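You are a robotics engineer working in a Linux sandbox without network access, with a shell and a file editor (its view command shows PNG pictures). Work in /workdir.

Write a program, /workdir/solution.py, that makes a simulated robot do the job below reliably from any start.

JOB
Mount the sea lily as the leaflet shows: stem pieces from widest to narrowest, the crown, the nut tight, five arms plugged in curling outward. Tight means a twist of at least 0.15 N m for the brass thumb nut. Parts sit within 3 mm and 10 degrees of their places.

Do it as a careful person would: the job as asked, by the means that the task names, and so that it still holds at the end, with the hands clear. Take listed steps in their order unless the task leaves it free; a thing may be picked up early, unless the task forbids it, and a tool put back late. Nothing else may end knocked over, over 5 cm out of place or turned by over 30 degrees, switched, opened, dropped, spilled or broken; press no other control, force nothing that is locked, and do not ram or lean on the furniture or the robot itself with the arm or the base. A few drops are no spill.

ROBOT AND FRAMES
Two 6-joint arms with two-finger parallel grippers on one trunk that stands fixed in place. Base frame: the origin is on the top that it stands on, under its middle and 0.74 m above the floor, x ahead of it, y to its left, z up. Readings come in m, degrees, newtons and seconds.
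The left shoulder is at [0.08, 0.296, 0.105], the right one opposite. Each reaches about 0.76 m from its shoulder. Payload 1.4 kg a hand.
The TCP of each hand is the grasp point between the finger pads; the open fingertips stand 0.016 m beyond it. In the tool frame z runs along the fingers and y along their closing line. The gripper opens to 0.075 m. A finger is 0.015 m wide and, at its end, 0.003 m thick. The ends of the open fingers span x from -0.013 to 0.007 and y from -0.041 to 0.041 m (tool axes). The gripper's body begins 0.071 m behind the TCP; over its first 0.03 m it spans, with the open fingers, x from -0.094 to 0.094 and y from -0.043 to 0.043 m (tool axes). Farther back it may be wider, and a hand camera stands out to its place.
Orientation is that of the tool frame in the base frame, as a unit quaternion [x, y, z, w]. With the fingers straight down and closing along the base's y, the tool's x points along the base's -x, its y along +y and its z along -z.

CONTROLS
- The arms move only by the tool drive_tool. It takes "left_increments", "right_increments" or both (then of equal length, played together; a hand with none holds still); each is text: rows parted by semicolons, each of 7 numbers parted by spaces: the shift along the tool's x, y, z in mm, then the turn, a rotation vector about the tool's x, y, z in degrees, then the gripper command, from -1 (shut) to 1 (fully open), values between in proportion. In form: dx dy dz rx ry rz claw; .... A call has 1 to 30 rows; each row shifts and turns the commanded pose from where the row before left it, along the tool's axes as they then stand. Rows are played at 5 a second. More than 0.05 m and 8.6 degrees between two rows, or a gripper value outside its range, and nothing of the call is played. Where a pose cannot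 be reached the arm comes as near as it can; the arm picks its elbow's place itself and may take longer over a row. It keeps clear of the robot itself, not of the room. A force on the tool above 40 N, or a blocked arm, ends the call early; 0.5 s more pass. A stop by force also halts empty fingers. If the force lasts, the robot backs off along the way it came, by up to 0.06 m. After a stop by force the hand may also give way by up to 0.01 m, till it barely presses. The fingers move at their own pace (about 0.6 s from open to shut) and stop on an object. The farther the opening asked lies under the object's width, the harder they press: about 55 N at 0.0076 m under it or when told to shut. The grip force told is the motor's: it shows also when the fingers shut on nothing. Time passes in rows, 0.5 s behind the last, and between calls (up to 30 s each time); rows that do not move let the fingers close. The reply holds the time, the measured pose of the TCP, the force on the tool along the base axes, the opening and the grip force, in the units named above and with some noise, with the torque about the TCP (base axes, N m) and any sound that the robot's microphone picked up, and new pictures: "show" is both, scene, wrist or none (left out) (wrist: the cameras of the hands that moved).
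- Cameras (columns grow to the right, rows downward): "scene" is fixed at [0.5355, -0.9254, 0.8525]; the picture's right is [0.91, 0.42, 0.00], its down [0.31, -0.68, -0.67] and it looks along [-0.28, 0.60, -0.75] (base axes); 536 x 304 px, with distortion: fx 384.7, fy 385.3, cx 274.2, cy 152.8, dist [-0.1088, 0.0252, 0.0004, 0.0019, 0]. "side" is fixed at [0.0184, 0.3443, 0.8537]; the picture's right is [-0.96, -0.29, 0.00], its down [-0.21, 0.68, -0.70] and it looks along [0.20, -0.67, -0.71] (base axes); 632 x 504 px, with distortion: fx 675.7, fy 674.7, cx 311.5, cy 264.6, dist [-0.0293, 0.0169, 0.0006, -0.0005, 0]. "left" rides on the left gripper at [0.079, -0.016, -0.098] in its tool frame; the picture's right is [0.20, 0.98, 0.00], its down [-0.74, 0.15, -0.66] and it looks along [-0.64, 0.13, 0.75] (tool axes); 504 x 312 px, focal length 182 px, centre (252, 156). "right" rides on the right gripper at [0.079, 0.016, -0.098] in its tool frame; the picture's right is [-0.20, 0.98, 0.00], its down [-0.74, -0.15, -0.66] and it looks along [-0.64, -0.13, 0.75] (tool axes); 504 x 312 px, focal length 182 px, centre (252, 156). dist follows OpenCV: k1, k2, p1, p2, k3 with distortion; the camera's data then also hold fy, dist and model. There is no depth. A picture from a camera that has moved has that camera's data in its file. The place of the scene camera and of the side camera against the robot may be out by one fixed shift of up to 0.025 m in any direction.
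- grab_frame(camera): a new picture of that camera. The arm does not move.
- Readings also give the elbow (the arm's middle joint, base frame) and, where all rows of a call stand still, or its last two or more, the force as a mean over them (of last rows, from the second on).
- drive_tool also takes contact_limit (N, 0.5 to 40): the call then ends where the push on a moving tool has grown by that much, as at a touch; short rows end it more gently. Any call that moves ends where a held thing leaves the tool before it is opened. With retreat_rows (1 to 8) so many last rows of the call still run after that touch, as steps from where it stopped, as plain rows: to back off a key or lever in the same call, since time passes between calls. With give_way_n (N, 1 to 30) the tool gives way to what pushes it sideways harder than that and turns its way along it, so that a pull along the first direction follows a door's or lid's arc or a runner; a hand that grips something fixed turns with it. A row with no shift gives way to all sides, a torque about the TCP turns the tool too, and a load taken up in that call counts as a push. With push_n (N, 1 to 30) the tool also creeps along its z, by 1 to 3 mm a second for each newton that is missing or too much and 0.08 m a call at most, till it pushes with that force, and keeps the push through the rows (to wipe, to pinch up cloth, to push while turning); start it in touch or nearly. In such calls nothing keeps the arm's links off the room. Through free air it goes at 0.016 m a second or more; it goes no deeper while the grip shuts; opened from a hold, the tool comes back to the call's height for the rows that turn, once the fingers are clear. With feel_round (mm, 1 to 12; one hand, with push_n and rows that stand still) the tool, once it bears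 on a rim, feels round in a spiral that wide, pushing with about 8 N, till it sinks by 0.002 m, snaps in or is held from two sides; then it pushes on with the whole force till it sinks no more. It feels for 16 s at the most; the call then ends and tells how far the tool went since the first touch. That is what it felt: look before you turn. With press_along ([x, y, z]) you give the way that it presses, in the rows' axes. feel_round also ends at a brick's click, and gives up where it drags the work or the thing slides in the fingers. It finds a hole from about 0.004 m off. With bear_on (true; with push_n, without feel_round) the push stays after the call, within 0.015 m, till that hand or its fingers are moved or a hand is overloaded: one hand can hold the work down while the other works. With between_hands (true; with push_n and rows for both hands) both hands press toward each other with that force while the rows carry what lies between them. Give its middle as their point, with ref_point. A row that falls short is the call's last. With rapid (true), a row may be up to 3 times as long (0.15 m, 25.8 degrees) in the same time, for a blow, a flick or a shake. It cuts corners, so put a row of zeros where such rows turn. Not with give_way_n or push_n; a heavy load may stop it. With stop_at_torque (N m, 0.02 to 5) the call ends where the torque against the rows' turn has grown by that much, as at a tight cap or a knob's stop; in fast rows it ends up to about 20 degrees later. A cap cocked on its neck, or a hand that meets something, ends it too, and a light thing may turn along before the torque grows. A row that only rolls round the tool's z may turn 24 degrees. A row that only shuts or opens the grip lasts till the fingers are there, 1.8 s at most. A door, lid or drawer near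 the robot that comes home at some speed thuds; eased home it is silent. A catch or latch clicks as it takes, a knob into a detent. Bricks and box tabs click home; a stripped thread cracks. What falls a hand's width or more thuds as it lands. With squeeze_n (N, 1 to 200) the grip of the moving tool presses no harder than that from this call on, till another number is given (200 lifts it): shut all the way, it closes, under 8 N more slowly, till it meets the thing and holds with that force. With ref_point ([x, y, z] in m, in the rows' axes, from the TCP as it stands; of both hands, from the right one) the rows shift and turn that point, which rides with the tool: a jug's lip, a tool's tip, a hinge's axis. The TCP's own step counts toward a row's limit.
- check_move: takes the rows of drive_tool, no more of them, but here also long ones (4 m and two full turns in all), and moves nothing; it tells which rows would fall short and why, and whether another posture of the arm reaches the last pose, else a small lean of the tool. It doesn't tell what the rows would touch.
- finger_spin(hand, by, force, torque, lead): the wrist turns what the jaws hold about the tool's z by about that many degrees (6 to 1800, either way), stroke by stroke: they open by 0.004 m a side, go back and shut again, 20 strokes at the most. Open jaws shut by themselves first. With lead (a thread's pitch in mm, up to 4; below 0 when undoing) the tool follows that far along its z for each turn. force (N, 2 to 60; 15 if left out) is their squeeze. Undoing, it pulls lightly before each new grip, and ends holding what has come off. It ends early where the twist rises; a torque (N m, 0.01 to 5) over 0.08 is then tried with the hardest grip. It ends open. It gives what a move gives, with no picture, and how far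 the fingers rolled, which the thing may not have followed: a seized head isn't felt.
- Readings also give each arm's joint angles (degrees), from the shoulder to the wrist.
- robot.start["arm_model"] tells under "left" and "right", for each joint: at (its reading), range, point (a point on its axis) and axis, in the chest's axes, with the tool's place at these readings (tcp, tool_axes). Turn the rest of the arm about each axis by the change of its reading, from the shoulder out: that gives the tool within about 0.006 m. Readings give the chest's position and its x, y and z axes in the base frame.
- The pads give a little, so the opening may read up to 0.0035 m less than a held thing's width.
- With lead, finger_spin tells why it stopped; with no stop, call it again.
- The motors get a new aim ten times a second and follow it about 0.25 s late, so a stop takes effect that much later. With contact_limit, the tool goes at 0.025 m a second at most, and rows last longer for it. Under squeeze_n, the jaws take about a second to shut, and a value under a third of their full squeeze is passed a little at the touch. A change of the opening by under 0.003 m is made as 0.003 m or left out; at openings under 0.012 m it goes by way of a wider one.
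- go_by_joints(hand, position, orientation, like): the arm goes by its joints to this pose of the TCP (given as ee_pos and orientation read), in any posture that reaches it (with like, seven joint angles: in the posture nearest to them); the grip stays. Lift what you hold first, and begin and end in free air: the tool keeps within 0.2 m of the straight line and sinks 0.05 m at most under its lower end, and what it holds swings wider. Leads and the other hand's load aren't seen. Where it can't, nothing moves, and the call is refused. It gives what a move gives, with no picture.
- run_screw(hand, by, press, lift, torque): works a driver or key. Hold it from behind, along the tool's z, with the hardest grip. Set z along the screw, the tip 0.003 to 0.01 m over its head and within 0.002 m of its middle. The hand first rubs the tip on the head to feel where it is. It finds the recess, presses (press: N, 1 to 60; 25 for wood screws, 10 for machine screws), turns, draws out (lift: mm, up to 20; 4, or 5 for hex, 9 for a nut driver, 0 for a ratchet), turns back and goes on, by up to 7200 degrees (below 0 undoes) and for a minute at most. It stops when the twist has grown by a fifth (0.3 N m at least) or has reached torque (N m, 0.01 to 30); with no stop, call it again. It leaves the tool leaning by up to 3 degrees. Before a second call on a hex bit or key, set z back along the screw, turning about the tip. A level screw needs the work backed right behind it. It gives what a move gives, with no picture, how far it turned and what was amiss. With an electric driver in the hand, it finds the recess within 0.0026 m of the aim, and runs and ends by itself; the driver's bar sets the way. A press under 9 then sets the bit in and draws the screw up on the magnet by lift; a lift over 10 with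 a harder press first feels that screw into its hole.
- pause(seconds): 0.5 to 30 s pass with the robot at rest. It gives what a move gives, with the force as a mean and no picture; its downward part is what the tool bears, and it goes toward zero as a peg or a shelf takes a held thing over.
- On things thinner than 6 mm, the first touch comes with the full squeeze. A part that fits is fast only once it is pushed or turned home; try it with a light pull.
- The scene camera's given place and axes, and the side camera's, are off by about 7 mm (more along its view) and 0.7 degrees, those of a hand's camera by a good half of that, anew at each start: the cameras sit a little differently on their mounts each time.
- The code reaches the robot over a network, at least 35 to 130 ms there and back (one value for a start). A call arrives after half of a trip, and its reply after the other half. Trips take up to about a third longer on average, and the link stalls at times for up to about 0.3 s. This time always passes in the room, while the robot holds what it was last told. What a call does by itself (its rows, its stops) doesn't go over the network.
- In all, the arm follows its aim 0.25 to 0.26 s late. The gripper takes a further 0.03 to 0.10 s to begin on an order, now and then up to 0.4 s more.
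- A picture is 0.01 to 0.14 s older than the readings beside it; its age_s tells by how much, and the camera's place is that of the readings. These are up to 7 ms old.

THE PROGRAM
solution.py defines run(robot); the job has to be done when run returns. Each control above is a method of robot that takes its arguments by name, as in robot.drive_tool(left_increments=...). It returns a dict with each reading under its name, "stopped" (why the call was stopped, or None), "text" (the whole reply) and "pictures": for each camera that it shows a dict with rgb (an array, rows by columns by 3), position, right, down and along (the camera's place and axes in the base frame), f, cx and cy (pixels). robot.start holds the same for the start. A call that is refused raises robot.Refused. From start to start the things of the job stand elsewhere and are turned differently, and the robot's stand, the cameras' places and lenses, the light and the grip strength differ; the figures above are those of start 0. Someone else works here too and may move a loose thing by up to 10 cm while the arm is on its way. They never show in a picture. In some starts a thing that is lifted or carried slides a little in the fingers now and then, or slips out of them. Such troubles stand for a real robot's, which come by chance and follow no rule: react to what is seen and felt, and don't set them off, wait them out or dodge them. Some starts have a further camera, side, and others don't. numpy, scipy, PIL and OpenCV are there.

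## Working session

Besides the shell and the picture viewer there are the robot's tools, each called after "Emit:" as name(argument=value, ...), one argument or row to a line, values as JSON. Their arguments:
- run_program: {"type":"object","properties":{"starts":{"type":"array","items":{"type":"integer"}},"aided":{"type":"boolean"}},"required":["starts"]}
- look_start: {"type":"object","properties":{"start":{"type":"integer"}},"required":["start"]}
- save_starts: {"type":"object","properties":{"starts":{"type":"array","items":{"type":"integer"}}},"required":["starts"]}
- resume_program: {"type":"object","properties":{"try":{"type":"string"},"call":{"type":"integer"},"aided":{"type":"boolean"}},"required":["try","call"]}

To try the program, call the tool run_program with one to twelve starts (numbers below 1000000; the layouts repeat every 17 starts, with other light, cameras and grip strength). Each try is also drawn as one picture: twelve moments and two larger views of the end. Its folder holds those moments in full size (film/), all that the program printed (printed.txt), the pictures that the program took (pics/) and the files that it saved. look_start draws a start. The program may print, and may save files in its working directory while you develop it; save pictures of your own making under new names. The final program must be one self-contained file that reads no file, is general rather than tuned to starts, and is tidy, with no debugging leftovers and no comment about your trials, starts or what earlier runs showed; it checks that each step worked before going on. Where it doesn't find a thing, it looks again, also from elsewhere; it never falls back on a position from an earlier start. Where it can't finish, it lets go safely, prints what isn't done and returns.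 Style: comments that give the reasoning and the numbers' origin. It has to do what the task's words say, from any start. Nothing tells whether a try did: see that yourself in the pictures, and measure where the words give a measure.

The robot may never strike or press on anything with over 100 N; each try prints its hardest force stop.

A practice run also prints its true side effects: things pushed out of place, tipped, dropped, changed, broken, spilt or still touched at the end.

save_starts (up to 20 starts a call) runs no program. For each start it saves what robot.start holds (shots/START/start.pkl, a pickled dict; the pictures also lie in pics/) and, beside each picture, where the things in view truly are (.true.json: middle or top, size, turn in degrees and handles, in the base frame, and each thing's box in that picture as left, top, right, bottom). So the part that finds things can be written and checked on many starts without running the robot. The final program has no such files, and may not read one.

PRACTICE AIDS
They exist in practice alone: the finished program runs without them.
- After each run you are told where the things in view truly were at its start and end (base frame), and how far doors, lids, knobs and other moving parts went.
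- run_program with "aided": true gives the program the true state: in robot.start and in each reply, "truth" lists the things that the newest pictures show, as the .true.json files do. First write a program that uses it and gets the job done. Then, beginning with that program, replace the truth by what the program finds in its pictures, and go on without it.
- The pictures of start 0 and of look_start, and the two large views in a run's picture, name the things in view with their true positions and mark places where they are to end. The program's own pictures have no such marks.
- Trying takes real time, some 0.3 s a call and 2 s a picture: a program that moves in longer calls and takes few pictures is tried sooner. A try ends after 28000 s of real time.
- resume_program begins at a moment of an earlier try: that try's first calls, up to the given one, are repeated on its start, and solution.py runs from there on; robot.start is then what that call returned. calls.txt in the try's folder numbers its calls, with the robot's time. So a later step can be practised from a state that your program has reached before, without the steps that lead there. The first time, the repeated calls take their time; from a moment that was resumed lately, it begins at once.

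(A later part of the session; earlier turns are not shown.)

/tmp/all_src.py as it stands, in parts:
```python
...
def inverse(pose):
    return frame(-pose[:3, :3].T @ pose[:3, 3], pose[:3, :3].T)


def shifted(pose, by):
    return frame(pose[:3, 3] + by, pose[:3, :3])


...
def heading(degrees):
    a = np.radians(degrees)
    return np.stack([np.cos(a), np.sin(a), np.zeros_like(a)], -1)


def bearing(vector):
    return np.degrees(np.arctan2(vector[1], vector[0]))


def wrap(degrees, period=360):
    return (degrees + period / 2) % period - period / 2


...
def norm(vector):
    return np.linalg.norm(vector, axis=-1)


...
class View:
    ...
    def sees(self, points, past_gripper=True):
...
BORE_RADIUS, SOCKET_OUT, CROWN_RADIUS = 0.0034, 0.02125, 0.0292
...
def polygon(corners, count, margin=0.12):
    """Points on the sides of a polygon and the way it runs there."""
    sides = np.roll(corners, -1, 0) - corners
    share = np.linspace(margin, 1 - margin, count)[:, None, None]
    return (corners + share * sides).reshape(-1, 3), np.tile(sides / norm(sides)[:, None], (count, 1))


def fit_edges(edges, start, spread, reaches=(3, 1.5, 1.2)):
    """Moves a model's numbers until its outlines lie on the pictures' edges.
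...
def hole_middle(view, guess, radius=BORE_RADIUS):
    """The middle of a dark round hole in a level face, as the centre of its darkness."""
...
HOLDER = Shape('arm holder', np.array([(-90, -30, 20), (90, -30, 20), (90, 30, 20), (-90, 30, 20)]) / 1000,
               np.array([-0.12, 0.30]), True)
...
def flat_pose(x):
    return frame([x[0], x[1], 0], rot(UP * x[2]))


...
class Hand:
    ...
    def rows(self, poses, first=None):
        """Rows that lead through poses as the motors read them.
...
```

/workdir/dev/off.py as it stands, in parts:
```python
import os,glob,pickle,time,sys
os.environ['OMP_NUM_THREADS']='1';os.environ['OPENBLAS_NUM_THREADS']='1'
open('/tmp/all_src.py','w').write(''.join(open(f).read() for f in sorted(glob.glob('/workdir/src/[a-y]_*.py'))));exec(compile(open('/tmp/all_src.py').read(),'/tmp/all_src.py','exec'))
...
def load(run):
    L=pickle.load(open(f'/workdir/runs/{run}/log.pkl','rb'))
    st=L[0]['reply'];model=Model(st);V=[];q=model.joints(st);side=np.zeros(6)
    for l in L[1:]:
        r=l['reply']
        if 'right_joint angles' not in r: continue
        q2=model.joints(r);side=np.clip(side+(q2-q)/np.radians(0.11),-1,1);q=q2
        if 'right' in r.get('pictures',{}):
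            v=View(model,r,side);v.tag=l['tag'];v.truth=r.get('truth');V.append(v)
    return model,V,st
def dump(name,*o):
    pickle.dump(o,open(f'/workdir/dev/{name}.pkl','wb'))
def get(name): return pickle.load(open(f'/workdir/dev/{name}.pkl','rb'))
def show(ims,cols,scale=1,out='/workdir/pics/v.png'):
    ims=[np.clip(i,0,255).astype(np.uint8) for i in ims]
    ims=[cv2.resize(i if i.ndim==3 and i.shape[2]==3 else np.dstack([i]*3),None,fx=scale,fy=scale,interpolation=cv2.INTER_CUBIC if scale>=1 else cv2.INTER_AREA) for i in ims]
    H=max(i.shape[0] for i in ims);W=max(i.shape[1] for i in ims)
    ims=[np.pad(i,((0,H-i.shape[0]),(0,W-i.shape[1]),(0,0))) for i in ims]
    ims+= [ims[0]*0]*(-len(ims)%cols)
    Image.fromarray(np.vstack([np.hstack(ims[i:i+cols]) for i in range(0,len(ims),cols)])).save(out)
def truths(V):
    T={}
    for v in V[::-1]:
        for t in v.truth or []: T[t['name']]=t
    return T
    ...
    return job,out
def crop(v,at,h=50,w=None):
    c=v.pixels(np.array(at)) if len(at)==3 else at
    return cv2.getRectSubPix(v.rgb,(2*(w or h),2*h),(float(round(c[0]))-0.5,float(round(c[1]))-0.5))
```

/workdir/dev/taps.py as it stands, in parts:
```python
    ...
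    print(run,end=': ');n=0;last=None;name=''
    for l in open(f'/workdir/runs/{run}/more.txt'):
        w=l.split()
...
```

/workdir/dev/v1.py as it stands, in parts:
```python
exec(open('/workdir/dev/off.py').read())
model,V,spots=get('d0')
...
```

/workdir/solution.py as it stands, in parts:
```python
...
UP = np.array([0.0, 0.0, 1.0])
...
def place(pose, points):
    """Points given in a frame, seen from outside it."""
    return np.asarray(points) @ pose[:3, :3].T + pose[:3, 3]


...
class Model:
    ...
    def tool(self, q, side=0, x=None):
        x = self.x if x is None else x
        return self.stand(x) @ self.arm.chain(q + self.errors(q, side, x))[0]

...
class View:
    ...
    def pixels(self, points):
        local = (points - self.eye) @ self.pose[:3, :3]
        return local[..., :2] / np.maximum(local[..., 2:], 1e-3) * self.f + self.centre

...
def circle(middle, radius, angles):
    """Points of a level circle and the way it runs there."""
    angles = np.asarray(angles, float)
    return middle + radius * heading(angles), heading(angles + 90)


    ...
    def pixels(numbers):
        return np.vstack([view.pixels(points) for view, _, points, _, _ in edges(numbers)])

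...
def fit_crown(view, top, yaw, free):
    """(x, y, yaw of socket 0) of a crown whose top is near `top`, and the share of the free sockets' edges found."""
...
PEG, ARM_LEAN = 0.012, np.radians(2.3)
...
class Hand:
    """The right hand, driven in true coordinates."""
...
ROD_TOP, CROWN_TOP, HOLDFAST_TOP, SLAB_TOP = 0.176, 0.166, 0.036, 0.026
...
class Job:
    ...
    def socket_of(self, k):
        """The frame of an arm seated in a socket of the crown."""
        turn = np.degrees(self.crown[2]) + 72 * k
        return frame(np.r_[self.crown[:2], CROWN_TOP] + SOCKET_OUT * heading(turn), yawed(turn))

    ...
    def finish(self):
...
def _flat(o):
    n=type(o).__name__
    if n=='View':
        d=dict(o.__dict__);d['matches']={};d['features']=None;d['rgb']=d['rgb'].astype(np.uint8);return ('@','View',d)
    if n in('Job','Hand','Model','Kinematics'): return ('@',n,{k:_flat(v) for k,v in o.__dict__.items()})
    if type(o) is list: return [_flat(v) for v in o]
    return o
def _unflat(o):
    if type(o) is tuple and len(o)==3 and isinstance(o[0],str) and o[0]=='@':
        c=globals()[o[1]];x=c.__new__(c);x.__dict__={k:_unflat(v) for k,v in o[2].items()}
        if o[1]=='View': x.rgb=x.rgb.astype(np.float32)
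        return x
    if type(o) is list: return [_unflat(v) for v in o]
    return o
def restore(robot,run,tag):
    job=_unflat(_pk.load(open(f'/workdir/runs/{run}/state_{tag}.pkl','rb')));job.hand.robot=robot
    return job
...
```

```bash
cd /workdir && grep -l REPLAY dev/*.py /tmp/*.py; ls runs/032_start3 | grep -v img_; cp solution.py dev/sol032.py; cat > dev/rep.py <<'E'
"""rerun logged calls through a copy of the program: R=Replay(run,tag) -> R.job"""
import os,pickle,re,sys,time
os.environ['OMP_NUM_THREADS']='1';os.environ['OPENBLAS_NUM_THREADS']='1'
REPLAY=1
exec(compile(open(SOL).read(),SOL,'exec'))
_o=open('/workdir/dev/off.py').read();from PIL import Image
exec(_o[_o.index('def show'):_o.index('def truths')]);exec(_o[_o.index('def crop'):])
def say(*a): pass
def save(*a): pass
class End(Exception): pass
class Replay:
    Refused=ZeroDivisionError
    def __init__(s,run,tag=None):
        s.run=run;s.L=pickle.load(open(f'/workdir/runs/{run}/log.pkl','rb'));s.start=s.L[0][2];s.i=0
        if tag:
            s.i=int(re.search(r'\[(\d+)\] saved '+tag+'\n',open(f'/workdir/runs/{run}/more.txt').read())[1]);s.job=restore(s,run,tag)
        else: s.job=Job(s)
    @property
    def log(s): return s.L[:s.i+1]
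    def __getattr__(s,n):
        def g(**k):
            s.i+=1
            if s.i>=len(s.L): raise End()
            m,kk,r=s.L[s.i];assert m==n and kk.keys()==k.keys(),(s.i,m,n)
            for c,p in r.get('pictures',{}).items(): p['rgb']=cv2.imread(f'/workdir/runs/{s.run}/img_{s.i}_{c}.png')[...,::-1].copy()
            return r
        return g
E
cat > /tmp/d.py <<'E'
SOL='/workdir/dev/sol032.py';exec(open('/workdir/dev/rep.py').read())
D=[]
t0=Hand.travel;f0=Hand.feed;p0=Job.plug;c0=Job.carry;to0=Hand.touch
def carry(s,name,pose,grasp):
    c0(s,name,pose,grasp);D.append(dict(run=run,gview=s.hand.view,stand=pose,held=s.held.copy(),gtruth=s.hand.reply['truth']))
def travel(s,*a,**k):
    v=t0(s,*a,**k)
    if D and 'k' in D[-1] and 'view' not in D[-1]: D[-1].update(view=v,truth=s.reply['truth'],i=R.i)
    return v
def touch(s,*a):
    z=to0(s,*a);D[-1]['slid']=z-CROWN_TOP;return z
def feed(s,point,target,end):
    ok=f0(s,point,target,end);D[-1].update(ok=ok,off=place(s.pose,point)-target,pose=s.pose);return ok
def plug(s,k):
    D[-1].update(k=k,crown=s.crown.copy(),free=s.free,socket=s.socket_of(k));p0(s,k)
Hand.travel=travel;Hand.feed=feed;Job.plug=plug;Job.carry=carry;Hand.touch=touch
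for n in (0,5,14,16,10,3):
    run='032_start%d'%n;R=Replay(run,'tight')
    try: R.job.finish()
    except Exception as e: print(run,repr(e))
D=[d for d in D if 'ok' in d]
for d in D: d['view']=_flat(d['view']);d['gview']=_flat(d['gview'])
pickle.dump(D,open('/workdir/dev/plugs.pkl','wb'))
E
time python3 /tmp/d.py
cat > /tmp/d2.py <<'E'
exec(open('/workdir/dev/off.py').read())
D=get('plugs');ims=[]
for d in D:
    v=_unflat(d['view']);top=np.r_[d['crown'][:2],CROWN_TOP];S=d['socket'][:3,:3]
    x,share=fit_crown(v,top,d['crown'][2],[d['k']])
    print(d['run'],d['i'],d['ok'],'off',(d['off']@S*1000)[:2],'slid %.1f'%(d['slid']*1000),'seen',(np.r_[x[:2]-top[:2],0]@S*1000)[:2],'%.1f %.2f'%(np.degrees(x[2]-d['crown'][2]),share),d['held'][:3,3]*1000)
    tip=place(v.tool@d['held'],-PEG*UP);im=cv2.resize(crop(v,tip,40,30),None,fx=3,fy=3,interpolation=cv2.INTER_CUBIC).clip(0,255).astype(np.uint8)
    c=v.pixels(tip);o=np.round(c)-[30,40]
    for p in place(v.tool@d['held'],np.array([(0,0,-PEG),(0,0,0)])): cv2.circle(im,tuple(np.round((v.pixels(p)-o+0.5)*3-0.5).astype(int).tolist()),1,(0,255,0))
    ims.append(im)
show(ims,9)
E
python3 /tmp/d2.py
```

```text
dev/harness.py
calls.txt
film
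film.png
log.pkl
more.txt
pics
printed.txt
solution.py
state_arm1.pkl
state_arm2.pkl
state_arm3.pkl
state_nut.pkl
state_survey.pkl
state_tight.pkl
state_trouble588.pkl
state_trouble890.pkl
state_trouble904.pkl
state_trouble957.pkl
state_trouble972.pkl
032_start5 ValueError('min() iterable argument is empty')
032_start14 ValueError('min() iterable argument is empty')
032_start16 Trouble('the fingers did not get the arm')
032_start3 Trouble('found no clear way for the arm')
032_start0 372 True off [ 0.06 -0.9 ] slid -1.7 seen [-1.41 -0.35] -8.5 0.19 [32.16  0.   32.42]
032_start0 399 True off [-0.   -0.49] slid 0.7 seen [-1.99  0.56] 28.5 0.12 [31.13 -0.   28.85]
032_start0 428 True off [ 0.13 -0.86] slid -1.0 seen [-1.62 -1.53] 30.6 0.12 [32.17 -0.   28.52]
032_start0 457 True off [ 0.51 -1.15] slid 2.3 seen [-2.19 -1.02] 17.2 0.31 [30.72  0.   28.71]
032_start0 493 True off [-1.4  -1.63] slid -1.5 seen [-2.38 -0.21] 17.0 0.44 [34.21  0.   32.38]
032_start5 742 True off [ 0.71 -0.61] slid -1.8 seen [-0.83 -0.72] -12.9 0.12 [39.29 -0.   30.28]
032_start5 783 False off [-3.57 -0.49] slid -1.9 seen [-0.2   1.06] 29.2 0.69 [31.87  0.   31.74]
032_start5 1023 True off [ 1.35 -0.41] slid -2.4 seen [-0.21 -0.43] -11.0 0.25 [31.62  0.   26.7 ]
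032_start5 1054 True off [1.47 0.43] slid -1.7 seen [-0.19 -0.59] -9.8 0.25 [30.74  0.   29.19]
032_start5 1088 True off [-0.06  0.16] slid -1.6 seen [-1.21  0.03] 18.7 0.81 [36.28  0.   29.74]
032_start14 594 True off [ 1.31 -0.74] slid -2.0 seen [-0.06  0.28] -11.8 0.25 [32.25 -0.   30.59]
032_start14 633 True off [ 1.39 -0.23] slid -1.3 seen [-0.89 -0.86] -21.8 0.12 [31.07  0.   27.58]
032_start14 666 True off [ 1.33 -0.04] slid -1.3 seen [0.02 0.47] 2.0 0.31 [28.89  0.   27.85]
032_start14 699 True off [1.52 0.35] slid -2.0 seen [-0.05  0.44] 20.0 0.62 [28.68 -0.   28.3 ]
032_start16 436 True off [-0.36  0.42] slid -1.1 seen [-1.66  0.88] -11.2 0.25 [32.17  0.   31.15]
032_start16 463 True off [-0.64  0.09] slid 6.6 seen [-1.06  0.48] -8.4 0.12 [29.26  0.   29.26]
032_start16 490 True off [ 0.18 -0.28] slid 4.9 seen [-1.97  0.41] -9.5 0.19 [29.82  0.   28.24]
032_start10 390 True off [ 0.13 -0.62] slid 4.7 seen [-1.96  0.85] -13.4 0.31 [32.7  0.  31.9]
032_start10 421 True off [-0.84 -0.77] slid -0.2 seen [-1.2   0.49] -15.6 0.19 [34.09 -0.   32.58]
032_start10 456 True off [ 0.66 -0.53] slid 1.8 seen [-1.17  0.47] 29.8 0.19 [30.88  0.   32.46]
032_start10 484 True off [-0.36  0.25] slid -0.6 seen [-1.05  0.93] 14.8 0.56 [33.03  0.   28.99]
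032_start10 521 True off [-0.21 -0.55] slid -0.9 seen [-1.54  1.23] 18.4 0.44 [31.61  0.   31.82]
032_start3 366 False off [ 0.19 -4.84] slid -1.6 seen [ 0.85 -0.61] 29.1 0.38 [30.24  0.   31.25]
032_start3 606 True off [ 1.67 -0.42] slid -1.9 seen [0.53 0.26] 30.7 0.44 [36.87  0.   34.53]
032_start3 650 True off [ 2.2  -1.56] slid -2.1 seen [-0.55 -0.8 ] 29.6 0.19 [30.59  0.   28.66]
032_start3 756 True off [ 3.31 -1.77] slid -2.3 seen [ 0.4  -0.85] 2.5 0.25 [30.25  0.   28.88]
real	1m33.410s
user	1m33.106s
sys	0m0.208s
```

View /workdir/pics/v.png

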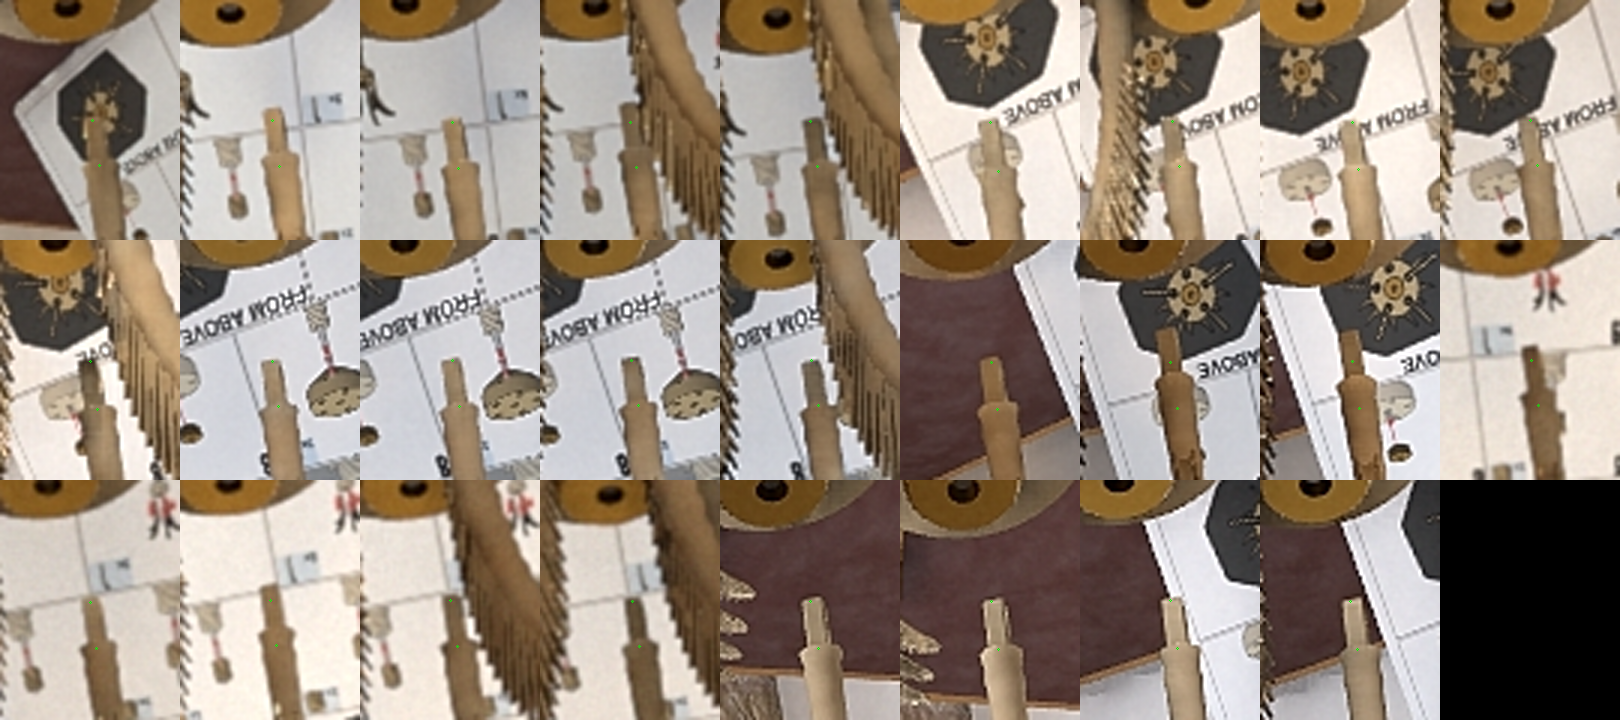

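```bash
cd /workdir && cat > /tmp/d2.py <<'E'
exec(open('/workdir/dev/off.py').read())
D=get('plugs');ims=[];loc=np.array([0.019,0,0.035]);np.set_printoptions(precision=1)
for d in D:
    v=_unflat(d['view']);g=_unflat(d['gview']);top=np.r_[d['crown'][:2],0.151];S=d['socket'][:3,:3]
    def near(T,p,n): return min([t for t in T if n in t['name']],key=lambda t:norm(t['centre']-p))
    a=place(v.tool@d['held'],loc);A=near(d['truth'],a,'feathery');C=near(d['truth'],top,'crown')
    b=place(d['stand'],loc);B=near(d['gtruth'],b,'feathery');H=near(d['gtruth'],b,'holder')
    print(d['run'][9:],d['i'],int(d['ok']),'off',(d['off']*1000)[:2],'arm err',(A['centre']-a)*1000,A['tilt'],'crown err',(C['centre']-top)[:2]*1000,'at holder',(B['centre']-b)*1000,B['tilt'],H['tilt'],'yawerr %.1f'%wrap(A['yaw']-C['yaw']-54,72),np.degrees(v.q).round(),np.degrees(g.q).round())
E
python3 /tmp/d2.py
```

```text
0 372 1 off [ 0.1 -0.9] arm err [-0.9 -2.9  2.6] 0 crown err [ 2.5 -3.4] at holder [-0.2 -6.   2.8] 2 0 yawerr 0.0 [ 11. -19.  99.  58.  98.   7.] [-22.  19. 100.  43.  53. -61.]
0 399 1 off [ 0.4 -0.3] arm err [ 0.4 -3.7  0.3] 1 crown err [ 1.9 -2.7] at holder [ 0.3 -4.8  1.8] 2 0 yawerr 0.0 [  0. -14.  95.  67.  61. -38.] [-24.  26.  90.  47.  53. -63.]
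0 428 1 off [ 0.7 -0.5] arm err [ 0.5 -4.2  1.9] 1 crown err [ 3.1 -4.2] at holder [ 0.2 -5.5  1.8] 2 0 yawerr 0.0 [  0. -15.  95.  66.  62. -36.] [-25.  33.  80.  51.  52. -65.]
0 457 1 off [ 1.2 -0.4] arm err [ 0.4 -3.8 -2.3] 1 crown err [ 2.  -4.1] at holder [ 0.9 -5.8  3.8] 2 0 yawerr 1.0 [ -1. -14.  95.  68.  60. -38.] [-27.  41.  66.  58.  52. -66.]
0 493 1 off [ 0.3 -2.1] arm err [ 0.4 -3.9  1.9] 1 crown err [ 1.2 -3.4] at holder [-0.1 -5.8  2.8] 2 0 yawerr 2.0 [ -2. -12.  92.  70.  59. -41.] [-28.  51.  48.  67.  52. -67.]
5 742 1 off [ 0.9 -0.3] arm err [-3.4 -0.6  2.3] 0 crown err [ 0.2 -1.2] at holder [-2.4 -1.8  1.8] 2 0 yawerr 0.0 [-16.  14.  69.  58.  59. -34.] [-38.  53.  46.  67.  44. -73.]
5 783 0 off [-2.9 -2.1] arm err [-3.1 -1.5  2. ] 1 crown err [-2.  12.5] at holder [-2.6 -1.7  1.8] 2 0 yawerr 1.0 [-16.  20.  58.  69.  60. -40.] [-43.  32.  82.  44.  54. -56.]
5 1023 1 off [1.4 0.3] arm err [-4.1 -1.8  2.2] 1 crown err [-0.8  0.2] at holder [-2.3 -1.4  1.8] 2 0 yawerr 0.0 [-14.  18.  62.  68.  60. -40.] [-44.  39.  71.  49.  54. -58.]
5 1054 1 off [1.1 1.1] arm err [-3.1 -2.3  1.8] 1 crown err [-0.  -0.8] at holder [-2.6  0.2  1.8] 2 0 yawerr -1.0 [-15.  20.  60.  69.  61. -38.] [-46.  48.  55.  58.  53. -60.]
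5 1088 1 off [-0.1  0.1] arm err [-3.3 -1.3  2.3] 0 crown err [-1.  -0.2] at holder [-2.7 -0.6  1.8] 2 0 yawerr -1.0 [-17.  15.  67.  61.  57. -38.] [-49.  57.  39.  62.  47. -62.]
14 594 1 off [1.5 0.1] arm err [-0.8 -6.4  2.2] 1 crown err [ 2.9 -3.8] at holder [-2.6 -5.   2.8] 2 0 yawerr 0.0 [-13.   7.  75.  66.  60. -37.] [-26.  26.  93.  32.  62. -39.]
14 633 1 off [1.3 0.5] arm err [-0.8 -4.5  2.2] 1 crown err [ 2.9 -3.6] at holder [-1.7 -4.8  1.8] 2 0 yawerr -1.0 [-13.   5.  78.  64.  61. -36.] [-29.  31.  84.  36.  60. -42.]
14 666 1 off [1.2 0.7] arm err [-0.4 -5.4  2.4] 0 crown err [ 2.3 -2.6] at holder [-3.5 -4.4  1.8] 2 0 yawerr -1.0 [-13.   5.  78.  65.  62. -36.] [-32.  38.  74.  42.  59. -46.]
14 699 1 off [1.1 1.1] arm err [-0.3 -6.   2.7] 1 crown err [ 1.9 -2.5] at holder [-2.3 -3.1  2.8] 2 0 yawerr 1.0 [-13.   6.  77.  66.  61. -37.] [-34.  45.  61.  49.  58. -48.]
16 436 1 off [-0.5  0.3] arm err [10.5  0.8  1.8] 1 crown err [12.6  0.8] at holder [12.8  0.5  1.8] 2 0 yawerr 1.0 [ -7. -19.  99.  56.  74. -17.] [-28.  19.  99.  43.  51. -65.]
16 463 1 off [-0.6 -0.3] arm err [12.3  0.6 -6.9] 1 crown err [13.2  0.9] at holder [13.5  0.7  2.8] 2 0 yawerr 0.0 [-12. -15.  95.  66.  58. -40.] [-29.  27.  88.  48.  50. -67.]
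16 490 1 off [ 0.3 -0.1] arm err [11.3  0.8 -5. ] 2 crown err [12.8  1.4] at holder [13.4  0.   2.8] 2 0 yawerr 0.0 [-12. -14.  95.  64.  59. -37.] [-31.  35.  76.  54.  50. -69.]
10 390 1 off [ 0.6 -0.2] arm err [21.1 -2.9 -1.6] 1 crown err [22.7 -1.3] at holder [22.1 -1.9  2.8] 2 0 yawerr -1.0 [ -1. -11.  90.  71.  53. -55.] [-11.  23.  96.  19.  72. -26.]
10 421 1 off [ 0.  -1.1] arm err [21.6 -2.8  0.5] 0 crown err [22.6 -1.6] at holder [21.6 -3.9  1.8] 2 0 yawerr -1.0 [  1. -14.  93.  64.  59. -41.] [-16.  27.  91.  22.  69. -29.]
10 456 1 off [0.8 0.1] arm err [21.3 -2.8 -1.4] 1 crown err [23.2 -1.9] at holder [21.1 -3.4  1.8] 2 0 yawerr 0.0 [  2. -17.  95.  63.  61. -39.] [-19.  31.  84.  26.  67. -33.]
10 484 1 off [-0.4 -0.1] arm err [20.8 -2.4  0.9] 0 crown err [22. -2.] at holder [22.  -3.5  1.8] 2 0 yawerr 2.0 [  1. -14.  94.  64.  59. -41.] [-22.  37.  75.  30.  65. -35.]
10 521 1 off [ 0.3 -0.5] arm err [21.1 -2.8  2. ] 0 crown err [22.6 -1.5] at holder [20.9 -2.7  2.8] 2 0 yawerr 2.0 [  1. -14.  94.  64.  59. -42.] [-26.  42.  65.  36.  63. -38.]
3 366 0 off [-0.8 -4.8] arm err [-5.1  3.7  2.4] 1 crown err [-0.9  2.1] at holder [-2.8 -0.6  2.8] 2 0 yawerr 0.0 [-6. -3. 88. 54. 92.  6.] [-26.  39.  69.  65.  48. -73.]
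3 606 1 off [ 1.5 -0.8] arm err [-4.   4.6  3.2] 0 crown err [-0.8  2.7] at holder [-2.4  0.   2.8] 2 0 yawerr 0.0 [-6. -2. 86. 55. 94.  6.] [-26.  47.  54.  71.  48. -74.]
3 650 1 off [ 2.7 -0.2] arm err [-4.7  0.6  2.7] 1 crown err [-0.6  1.8] at holder [-4.7  4.4  2.8] 2 0 yawerr 0.0 [-14.   2.  80.  66.  59. -34.] [-36.  44.  63.  53.  53. -52.]
3 756 1 off [3.7 0.1] arm err [-4.8  0.7  3.2] 1 crown err [-0.6  2.5] at holder [-4.1  4.9  2.8] 2 0 yawerr 0.0 [-15.   2.  81.  65.  60. -33.] [-38.  53.  47.  60.  53. -53.]
```

```bash
cd /workdir && cat > /tmp/d2.py <<'E'
exec(open('/workdir/dev/off.py').read())
D=get('plugs');ims=[]
for k in (2,8,13,25):
    d=D[k];ims+=[_unflat(d['gview']).rgb[:200,60:420],_unflat(d['view']).rgb[:200,60:420]]
show(ims,2,1.6)
L=pickle.load(open('runs/032_start5/log.pkl','rb'))
for i in range(752,790):
    n,k,r=L[i];print(i,len(k.get('right_increments','').split(';')),r.get('right_ee_pos'),r.get('right_ft_force'),[(t['centre'],t['yaw']) for t in r.get('truth') or [] if 'base' in t['name']] if 'show' in k else '')
E
python3 /tmp/d2.py
```

```text
752 6 [0.4961, -0.3636, 0.2229] [1.5, -1.8, 3.3] 
753 6 [0.4952, -0.3632, 0.2247] [1.2, -0.6, 2.3] 
754 9 [0.4961, -0.3633, 0.2175] [2.2, -0.8, 1.0] 
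755 8 [0.4967, -0.3629, 0.2101] [-0.6, 0.6, -1.5] 
756 10 [0.4962, -0.3629, 0.2086] [0.2, -1.3, 3.2] 
757 1 [0.4963, -0.3627, 0.2087] [-2.2, 0.2, -2.1] 
758 27 [0.4898, -0.3859, 0.2085] [-7.9, -1.2, -6.7] 
759 3 [0.4868, -0.389, 0.209] [-2.0, 0.1, -1.4] 
760 9 [0.4708, -0.3758, 0.2581] [-2.0, -0.2, -1.5] [([0.472, -0.369, 0.088], -142.0)]
761 19 [0.3867, -0.3757, 0.2243] [1.0, 0.9, 1.5] [([0.472, -0.369, 0.088], -142.0)]
762 7 [0.4585, -0.3893, 0.2312] [0.6, -0.4, 0.1] [([0.472, -0.369, 0.088], -142.0)]
763 16 [0.4608, -0.3963, 0.2266] [2.0, -0.6, 1.2] [([0.472, -0.369, 0.088], -142.0)]
764 21 [0.4527, -0.381, 0.2325] [1.3, 0.1, 1.5] [([0.472, -0.369, 0.088], -142.0)]
765 29 [0.4996, -0.5304, 0.0398] [-0.3, 0.4, -0.5] 
766 4 [0.5067, -0.5362, 0.0134] [-1.3, 0.0, 3.3] 
767 6 [0.5089, -0.542, 0.0138] [-1.5, 0.5, -0.9] 
768 3 [0.5087, -0.5418, 0.0144] [-2.1, 0.5, -0.3] 
769 16 [0.4395, -0.525, 0.0152] [6.3, -1.6, -0.5] 
770 6 [0.4283, -0.5245, 0.016] [2.2, 1.3, -0.2] 
771 3 [0.4277, -0.5254, 0.0159] [-0.4, 0.3, -0.6] 
772 2 [0.4226, -0.5121, 0.0352] [1.1, -0.6, -2.3] 
773 22 [0.3888, -0.6205, 0.1656] [-1.7, 3.4, -1.4] [([0.472, -0.369, 0.088], -142.0)]
774 8 [0.428, -0.5752, 0.0911] [1.6, -2.1, 1.6] [([0.472, -0.369, 0.088], -142.0)]
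775 5 [0.4537, -0.5653, 0.0693] [-1.2, 1.4, 0.5] 
776 6 [0.4544, -0.5668, 0.0605] [-1.9, 2.0, -0.9] 
777 6 [0.453, -0.5682, 0.0637] [3.3, -4.6, -0.8] 
778 5 [0.4525, -0.5686, 0.0635] [-0.4, 1.3, -0.2] [([0.472, -0.369, 0.088], -142.0)]
779 1 [0.4513, -0.5695, 0.0636] [1.3, -2.4, -0.2] 
780 14 [0.451, -0.5686, 0.0812] [0.2, -0.6, 0.7] [([0.472, -0.369, 0.088], -142.0)]
781 2 [0.4507, -0.5676, 0.095] [0.0, 1.1, -2.1] 
782 30 [0.4937, -0.3637, 0.2492] [1.7, -0.9, 2.1] 
783 3 [0.4948, -0.3664, 0.248] [0.3, 0.0, 0.5] [([0.472, -0.369, 0.088], -142.0)]
784 3 [0.4934, -0.3601, 0.2265] [4.3, -1.8, 3.4] 
785 6 [0.4932, -0.3554, 0.2322] [4.1, -0.9, 3.2] 
786 10 [0.493, -0.3609, 0.2248] [2.0, -1.3, 1.3] 
787 7 [0.4935, -0.36, 0.2193] [1.1, -0.6, 0.9] 
788 8 [0.4944, -0.3595, 0.2169] [-4.3, 2.9, -2.3] 
789 7 [0.495, -0.3598, 0.2168] [-3.4, 1.2, -1.8] 
```

View /workdir/pics/v.png

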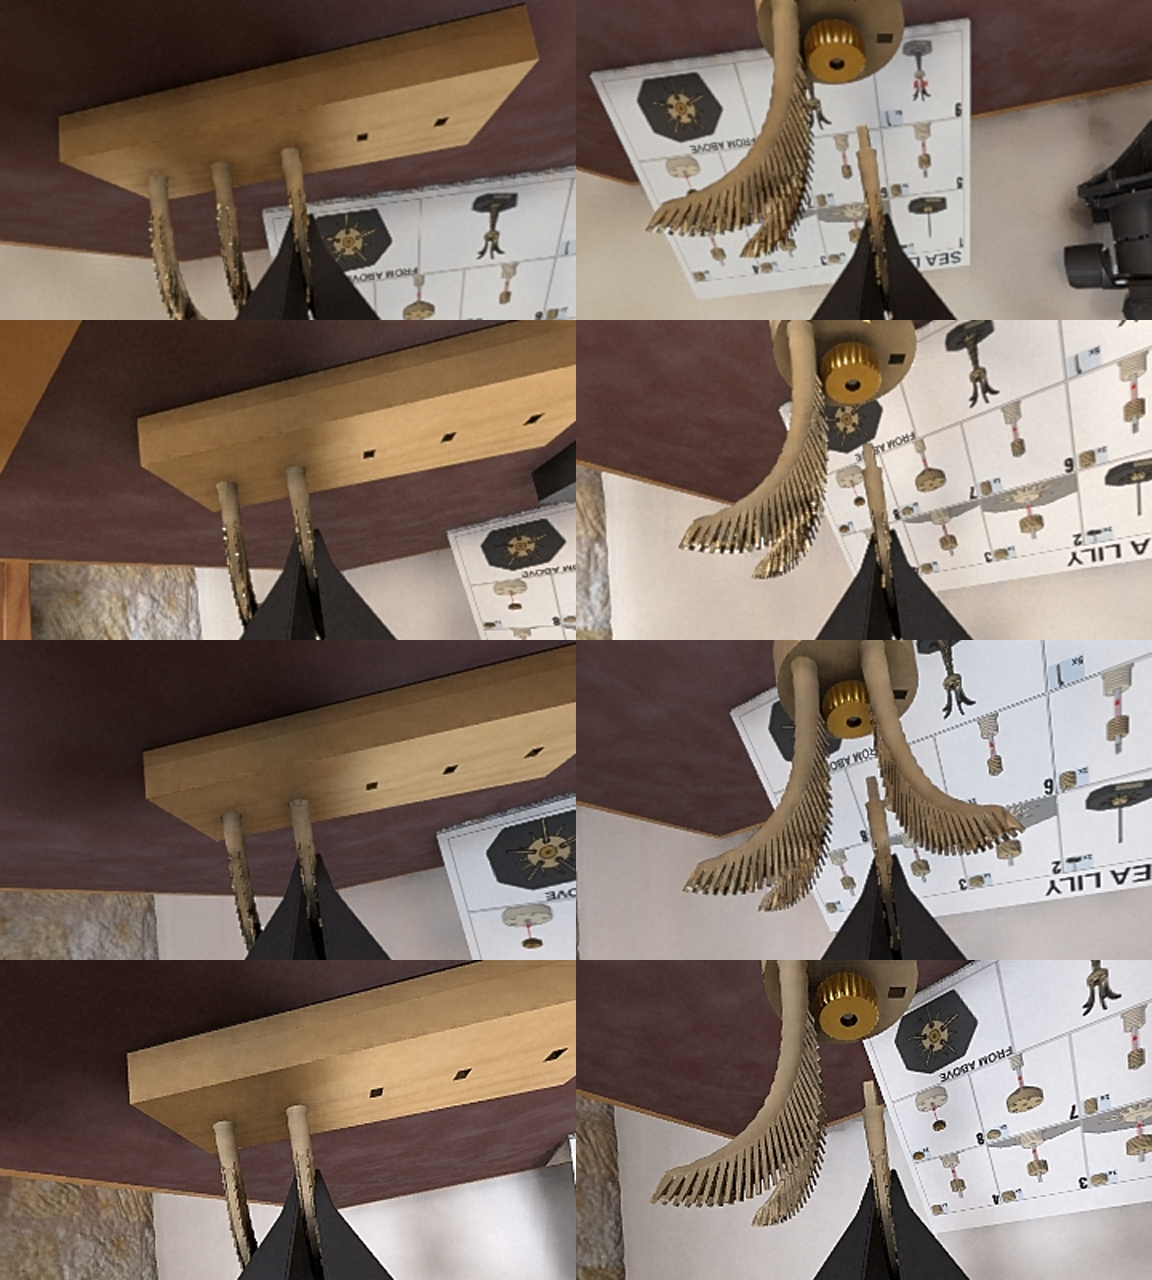

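```bash
cd /workdir && cat > /tmp/d2.py <<'E'
exec(open('/workdir/dev/off.py').read())
D=get('plugs');loc=np.array([0.0175,0,0.037]);np.set_printoptions(precision=1);rows=[]
def fit_holder(view,x):
    shape=HOLDER;top, directions = polygon(shape.corners, 20)
    inward = ((place(inverse(flat_pose(x)), view.eye) - top) * np.cross(UP, directions)).sum(1)
    points = np.where((inward < 0)[:, None] & shape.plain, top * [1, 1, 0], top)
    part = view.sees(place(flat_pose(x), points));points,directions=points[part],directions[part]
    def edges(x):
        pose = shifted(flat_pose(x),x[3]*UP)
        return [(view, view.rgb, place(pose, points), directions @ pose[:3, :3].T, 0)]
    return fit_edges(edges, [*x,0], [0.01, 0.01, 0.1,0.003], (4,2,1.5))
for d in D:
    if not d['ok']: continue
    v=_unflat(d['view']);g=_unflat(d['gview']);top=np.r_[d['crown'][:2],CROWN_TOP];S=d['socket'][:3,:3]
    def near(T,p,n): return min([t for t in T if n in t['name']],key=lambda t:norm(t['centre']-p))
    a=place(v.tool@d['held'],loc);A=near(d['truth'],a,'feathery');C=near(d['truth'],top,'crown')
    t=((C['centre']-top)-(A['centre']-a))@S*1000
    st=d['stand'];yaw=np.radians(bearing(st[:3,0])-90);H=near(d['gtruth'],st[:3,3],'holder');B=near(d['gtruth'],place(st,loc),'feathery')
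    hole=round((np.array(B['centre'])-H['centre'])@heading(H['yaw'])/0.034)
    x=np.r_[(st[:3,3]-hole*0.034*heading(np.degrees(yaw)))[:2],yaw]
    y,e,good=fit_holder(g,x);dh=(place(shifted(flat_pose(y),y[3]*UP),[hole*0.034,0,0.02])-st[:3,3])@st[:3,:3]*1000
    m=hole_middle(v,top+0.012*UP);m=(m-top)@S*1000 if m is not None else np.full(3,np.nan)
    def rims(x): return [(v,v.rgb,*circle(top+x,CROWN_RADIUS,bearing(top-v.eye)+np.arange(-100,101,5)),0),(v,v.rgb,*circle(top+x+0.012*UP,0.0113,bearing(top-v.eye)+np.arange(-90,91,10)),0)]
    r,e2,g2=fit_edges(lambda x:rims(np.r_[x,0])[:1],[0,0],[0.003]*2,(4,2,1.2));r=np.r_[r,0]@S*1000
    r3,e3,g3=fit_edges(lambda x:rims(x)[:1],[0,0,0],[0.003]*3,(4,2,1.2));r3=r3@S*1000
    off=d['off']@S*1000
    print(d['run'][9:],d['i'],'off',off[:2],'t',t[:2],'slid %.1f'%(d['slid']*1000),'holder',dh,'bore',m[:2],'rim',r[:2],'%.2f'%g2.mean(),'rim3',r3)
    rows.append(np.r_[off[:2],t[:2],dh[:2],m[:2],r[:2],r3[:2]])
R=np.array(rows).reshape(len(rows),-1,2);off,t,dh,m,r,r3=R.transpose(1,0,2);np.set_printoptions(precision=2)
for n in ('0*r','m','r','r3','-dh','m-dh','r-dh','r3-dh','t'):
    p=eval(n);print(n,np.nanmean(off-p,0),np.nanstd(off-p,0),np.nanstd(t-p,0))
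E
python3 /tmp/d2.py
```

```text
0 372 off [ 0.1 -0.9] t [ 1.9 -0.5] slid -1.7 holder [ 1.   0.  -0.8] bore [-0.2 -0.3] rim [-1.4 -0.3] 0.80 rim3 [ 1.3 -0.4 -1.8]
0 399 off [-0.  -0.5] t [ 0.3 -0.3] slid 0.7 holder [ 0.2  0.1 -0.1] bore [-1.2 -0.6] rim [-1.9  0.7] 0.73 rim3 [ 1.2 -0.4 -2.2]
0 428 off [ 0.1 -0.9] t [ 0.3 -1.9] slid -1.0 holder [ 0.4  0.4 -0.3] bore [-1.5 -1.2] rim [-1.6 -1.4] 0.68 rim3 [ 0.9 -1.6 -1.8]
0 457 off [ 0.5 -1.2] t [-0.6 -1.3] slid 2.3 holder [ 0.3  0.1 -0.2] bore [-1.6  0.1] rim [-2.   0.2] 0.56 rim3 [ 0.8 -0.9 -2.1]
0 493 off [-1.4 -1.6] t [-0.6 -0.3] slid -1.5 holder [ 0.  -0.   0.1] bore [-1.  0.] rim [-2.   0.2] 0.59 rim3 [ 0.1 -0.7 -1.7]
5 742 off [ 0.7 -0.6] t [ 1.5 -2.1] slid -1.8 holder [-1.  -0.1  0.7] bore [-0.7 -1.4] rim [-0.8 -0.6] 0.78 rim3 [ 0.6 -1.  -1. ]
5 1023 off [ 1.4 -0.4] t [2.4 0.1] slid -2.4 holder [-1.3 -1.3  1. ] bore [-0.5  0.2] rim [-0.3 -0.3] 0.71 rim3 [ 1.7 -0.4 -1.4]
5 1054 off [1.5 0.4] t [ 2.  -0.2] slid -1.7 holder [-1.   1.   0.8] bore [0.  0.3] rim [-0.3 -0.6] 0.73 rim3 [ 1.2 -0.6 -1.1]
5 1088 off [-0.1  0.2] t [ 1.1 -0.1] slid -1.6 holder [-1.1  0.6  0.9] bore [-0.6 -0. ] rim [-2.1 -0.1] 0.56 rim3 [ 0.3 -0.6 -1.2]
14 594 off [ 1.3 -0.7] t [3.  0.2] slid -2.0 holder [-1.6 -0.1  1.2] bore [-0.2  0.4] rim [-0.1  0.3] 0.80 rim3 [ 1.7  0.3 -1.3]
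14 633 off [ 1.4 -0.2] t [ 2.1 -1.1] slid -1.3 holder [-1.8 -1.   1.3] bore [-0.9 -0.5] rim [-0.8 -1.1] 0.68 rim3 [ 0.8 -1.1 -1.1]
14 666 off [ 1.3 -0. ] t [2.3 1. ] slid -1.3 holder [-1.6  2.4  1.2] bore [0.4 1.1] rim [0.  0.4] 0.71 rim3 [ 1.4  0.4 -1. ]
14 699 off [1.5 0.4] t [2.3 1.7] slid -2.0 holder [-1.7  1.5  1.2] bore [0.5 0.8] rim [-0.3  0.6] 0.76 rim3 [ 1.2  0.6 -1. ]
16 436 off [-0.4  0.4] t [ 0.6 -0.5] slid -1.1 holder [ 0.6  0.1 -0.6] bore [-1.2  1. ] rim [-1.6  0.7] 0.90 rim3 [ 0.5  0.5 -1.5]
16 463 off [-0.6  0.1] t [-0.6 -0.3] slid 6.6 holder [ 0.3  0.2 -0.3] bore [-0.4  0.8] rim [-1.2  0.7] 0.76 rim3 [ 1.   0.1 -1.5]
16 490 off [ 0.2 -0.3] t [ 0.1 -0.4] slid 4.9 holder [ 0.9  0.4 -0.3] bore [-0.5 -0.1] rim [-1.6  0.1] 0.63 rim3 [ 0.5 -0.3 -1.5]
10 390 off [ 0.1 -0.6] t [ 0.7 -0.6] slid 4.7 holder [ 1.6  0.1 -1.2] bore [-0.1 -0.4] rim [-1.9  0.9] 0.85 rim3 [ 1.4  0.1 -2.1]
10 421 off [-0.8 -0.8] t [0.  0.1] slid -0.2 holder [ 1.3  0.6 -1. ] bore [-0.7 -1. ] rim [-1.4 -0.1] 0.66 rim3 [ 1.4 -0.6 -1.9]
10 456 off [ 0.7 -0.5] t [ 0.4 -0.7] slid 1.8 holder [ 0.7  0.6 -0.5] bore [-0.7 -0.3] rim [-1.2  0.3] 0.63 rim3 [ 1.7 -0.6 -2. ]
10 484 off [-0.4  0.2] t [-0.4 -0.6] slid -0.6 holder [ 0.8 -0.8 -0.7] bore [-0.9  0.9] rim [-1.7  1. ] 0.63 rim3 [ 1.5 -0.2 -2.2]
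10 521 off [-0.2 -0.6] t [ 0.5 -0.3] slid -0.9 holder [ 0.9 -0.4 -0.6] bore [-0.3  0.8] rim [-1.5 -0.1] 0.56 rim3 [ 1.8  0.  -2.4]
3 606 off [ 1.7 -0.4] t [ 2.1 -1.1] slid -1.9 holder [-0.8 -0.5  0.8] bore [ 0.8 -0.6] rim [0.5 0.2] 0.93 rim3 [ 1.9 -0.1 -1. ]
3 650 off [ 2.2 -1.6] t [ 2.6 -1.2] slid -2.1 holder [-1.9  2.8  1.6] bore [-1.1 -1.4] rim [-0.9 -1.1] 0.80 rim3 [ 0.2 -1.3 -0.8]
3 756 off [ 3.3 -1.8] t [ 3.1 -0.5] slid -2.3 holder [-2.1  2.2  1.9] bore [ 0.3 -0.3] rim [ 0.3 -0.6] 0.71 rim3 [ 1.4 -0.8 -0.8]
0*r [ 0.58 -0.49] [1.06 0.61] [1.19 0.8 ]
m [ 1.1  -0.43] [0.93 0.65] [0.98 0.65]
r [ 1.67 -0.49] [0.63 0.69] [0.72 0.75]
r3 [-0.52 -0.09] [1.06 0.56] [1.18 0.56]
-dh [ 0.29 -0.13] [0.74 1.04] [0.76 1.43]
m-dh [ 0.8  -0.06] [0.9  1.12] [0.79 1.39]
r-dh [ 1.37 -0.12] [1.05 1.19] [0.99 1.48]
r3-dh [-0.81  0.28] [0.67 1.04] [0.67 1.33]
t [-0.54 -0.04] [0.63 0.8 ] [0. 0.]
```

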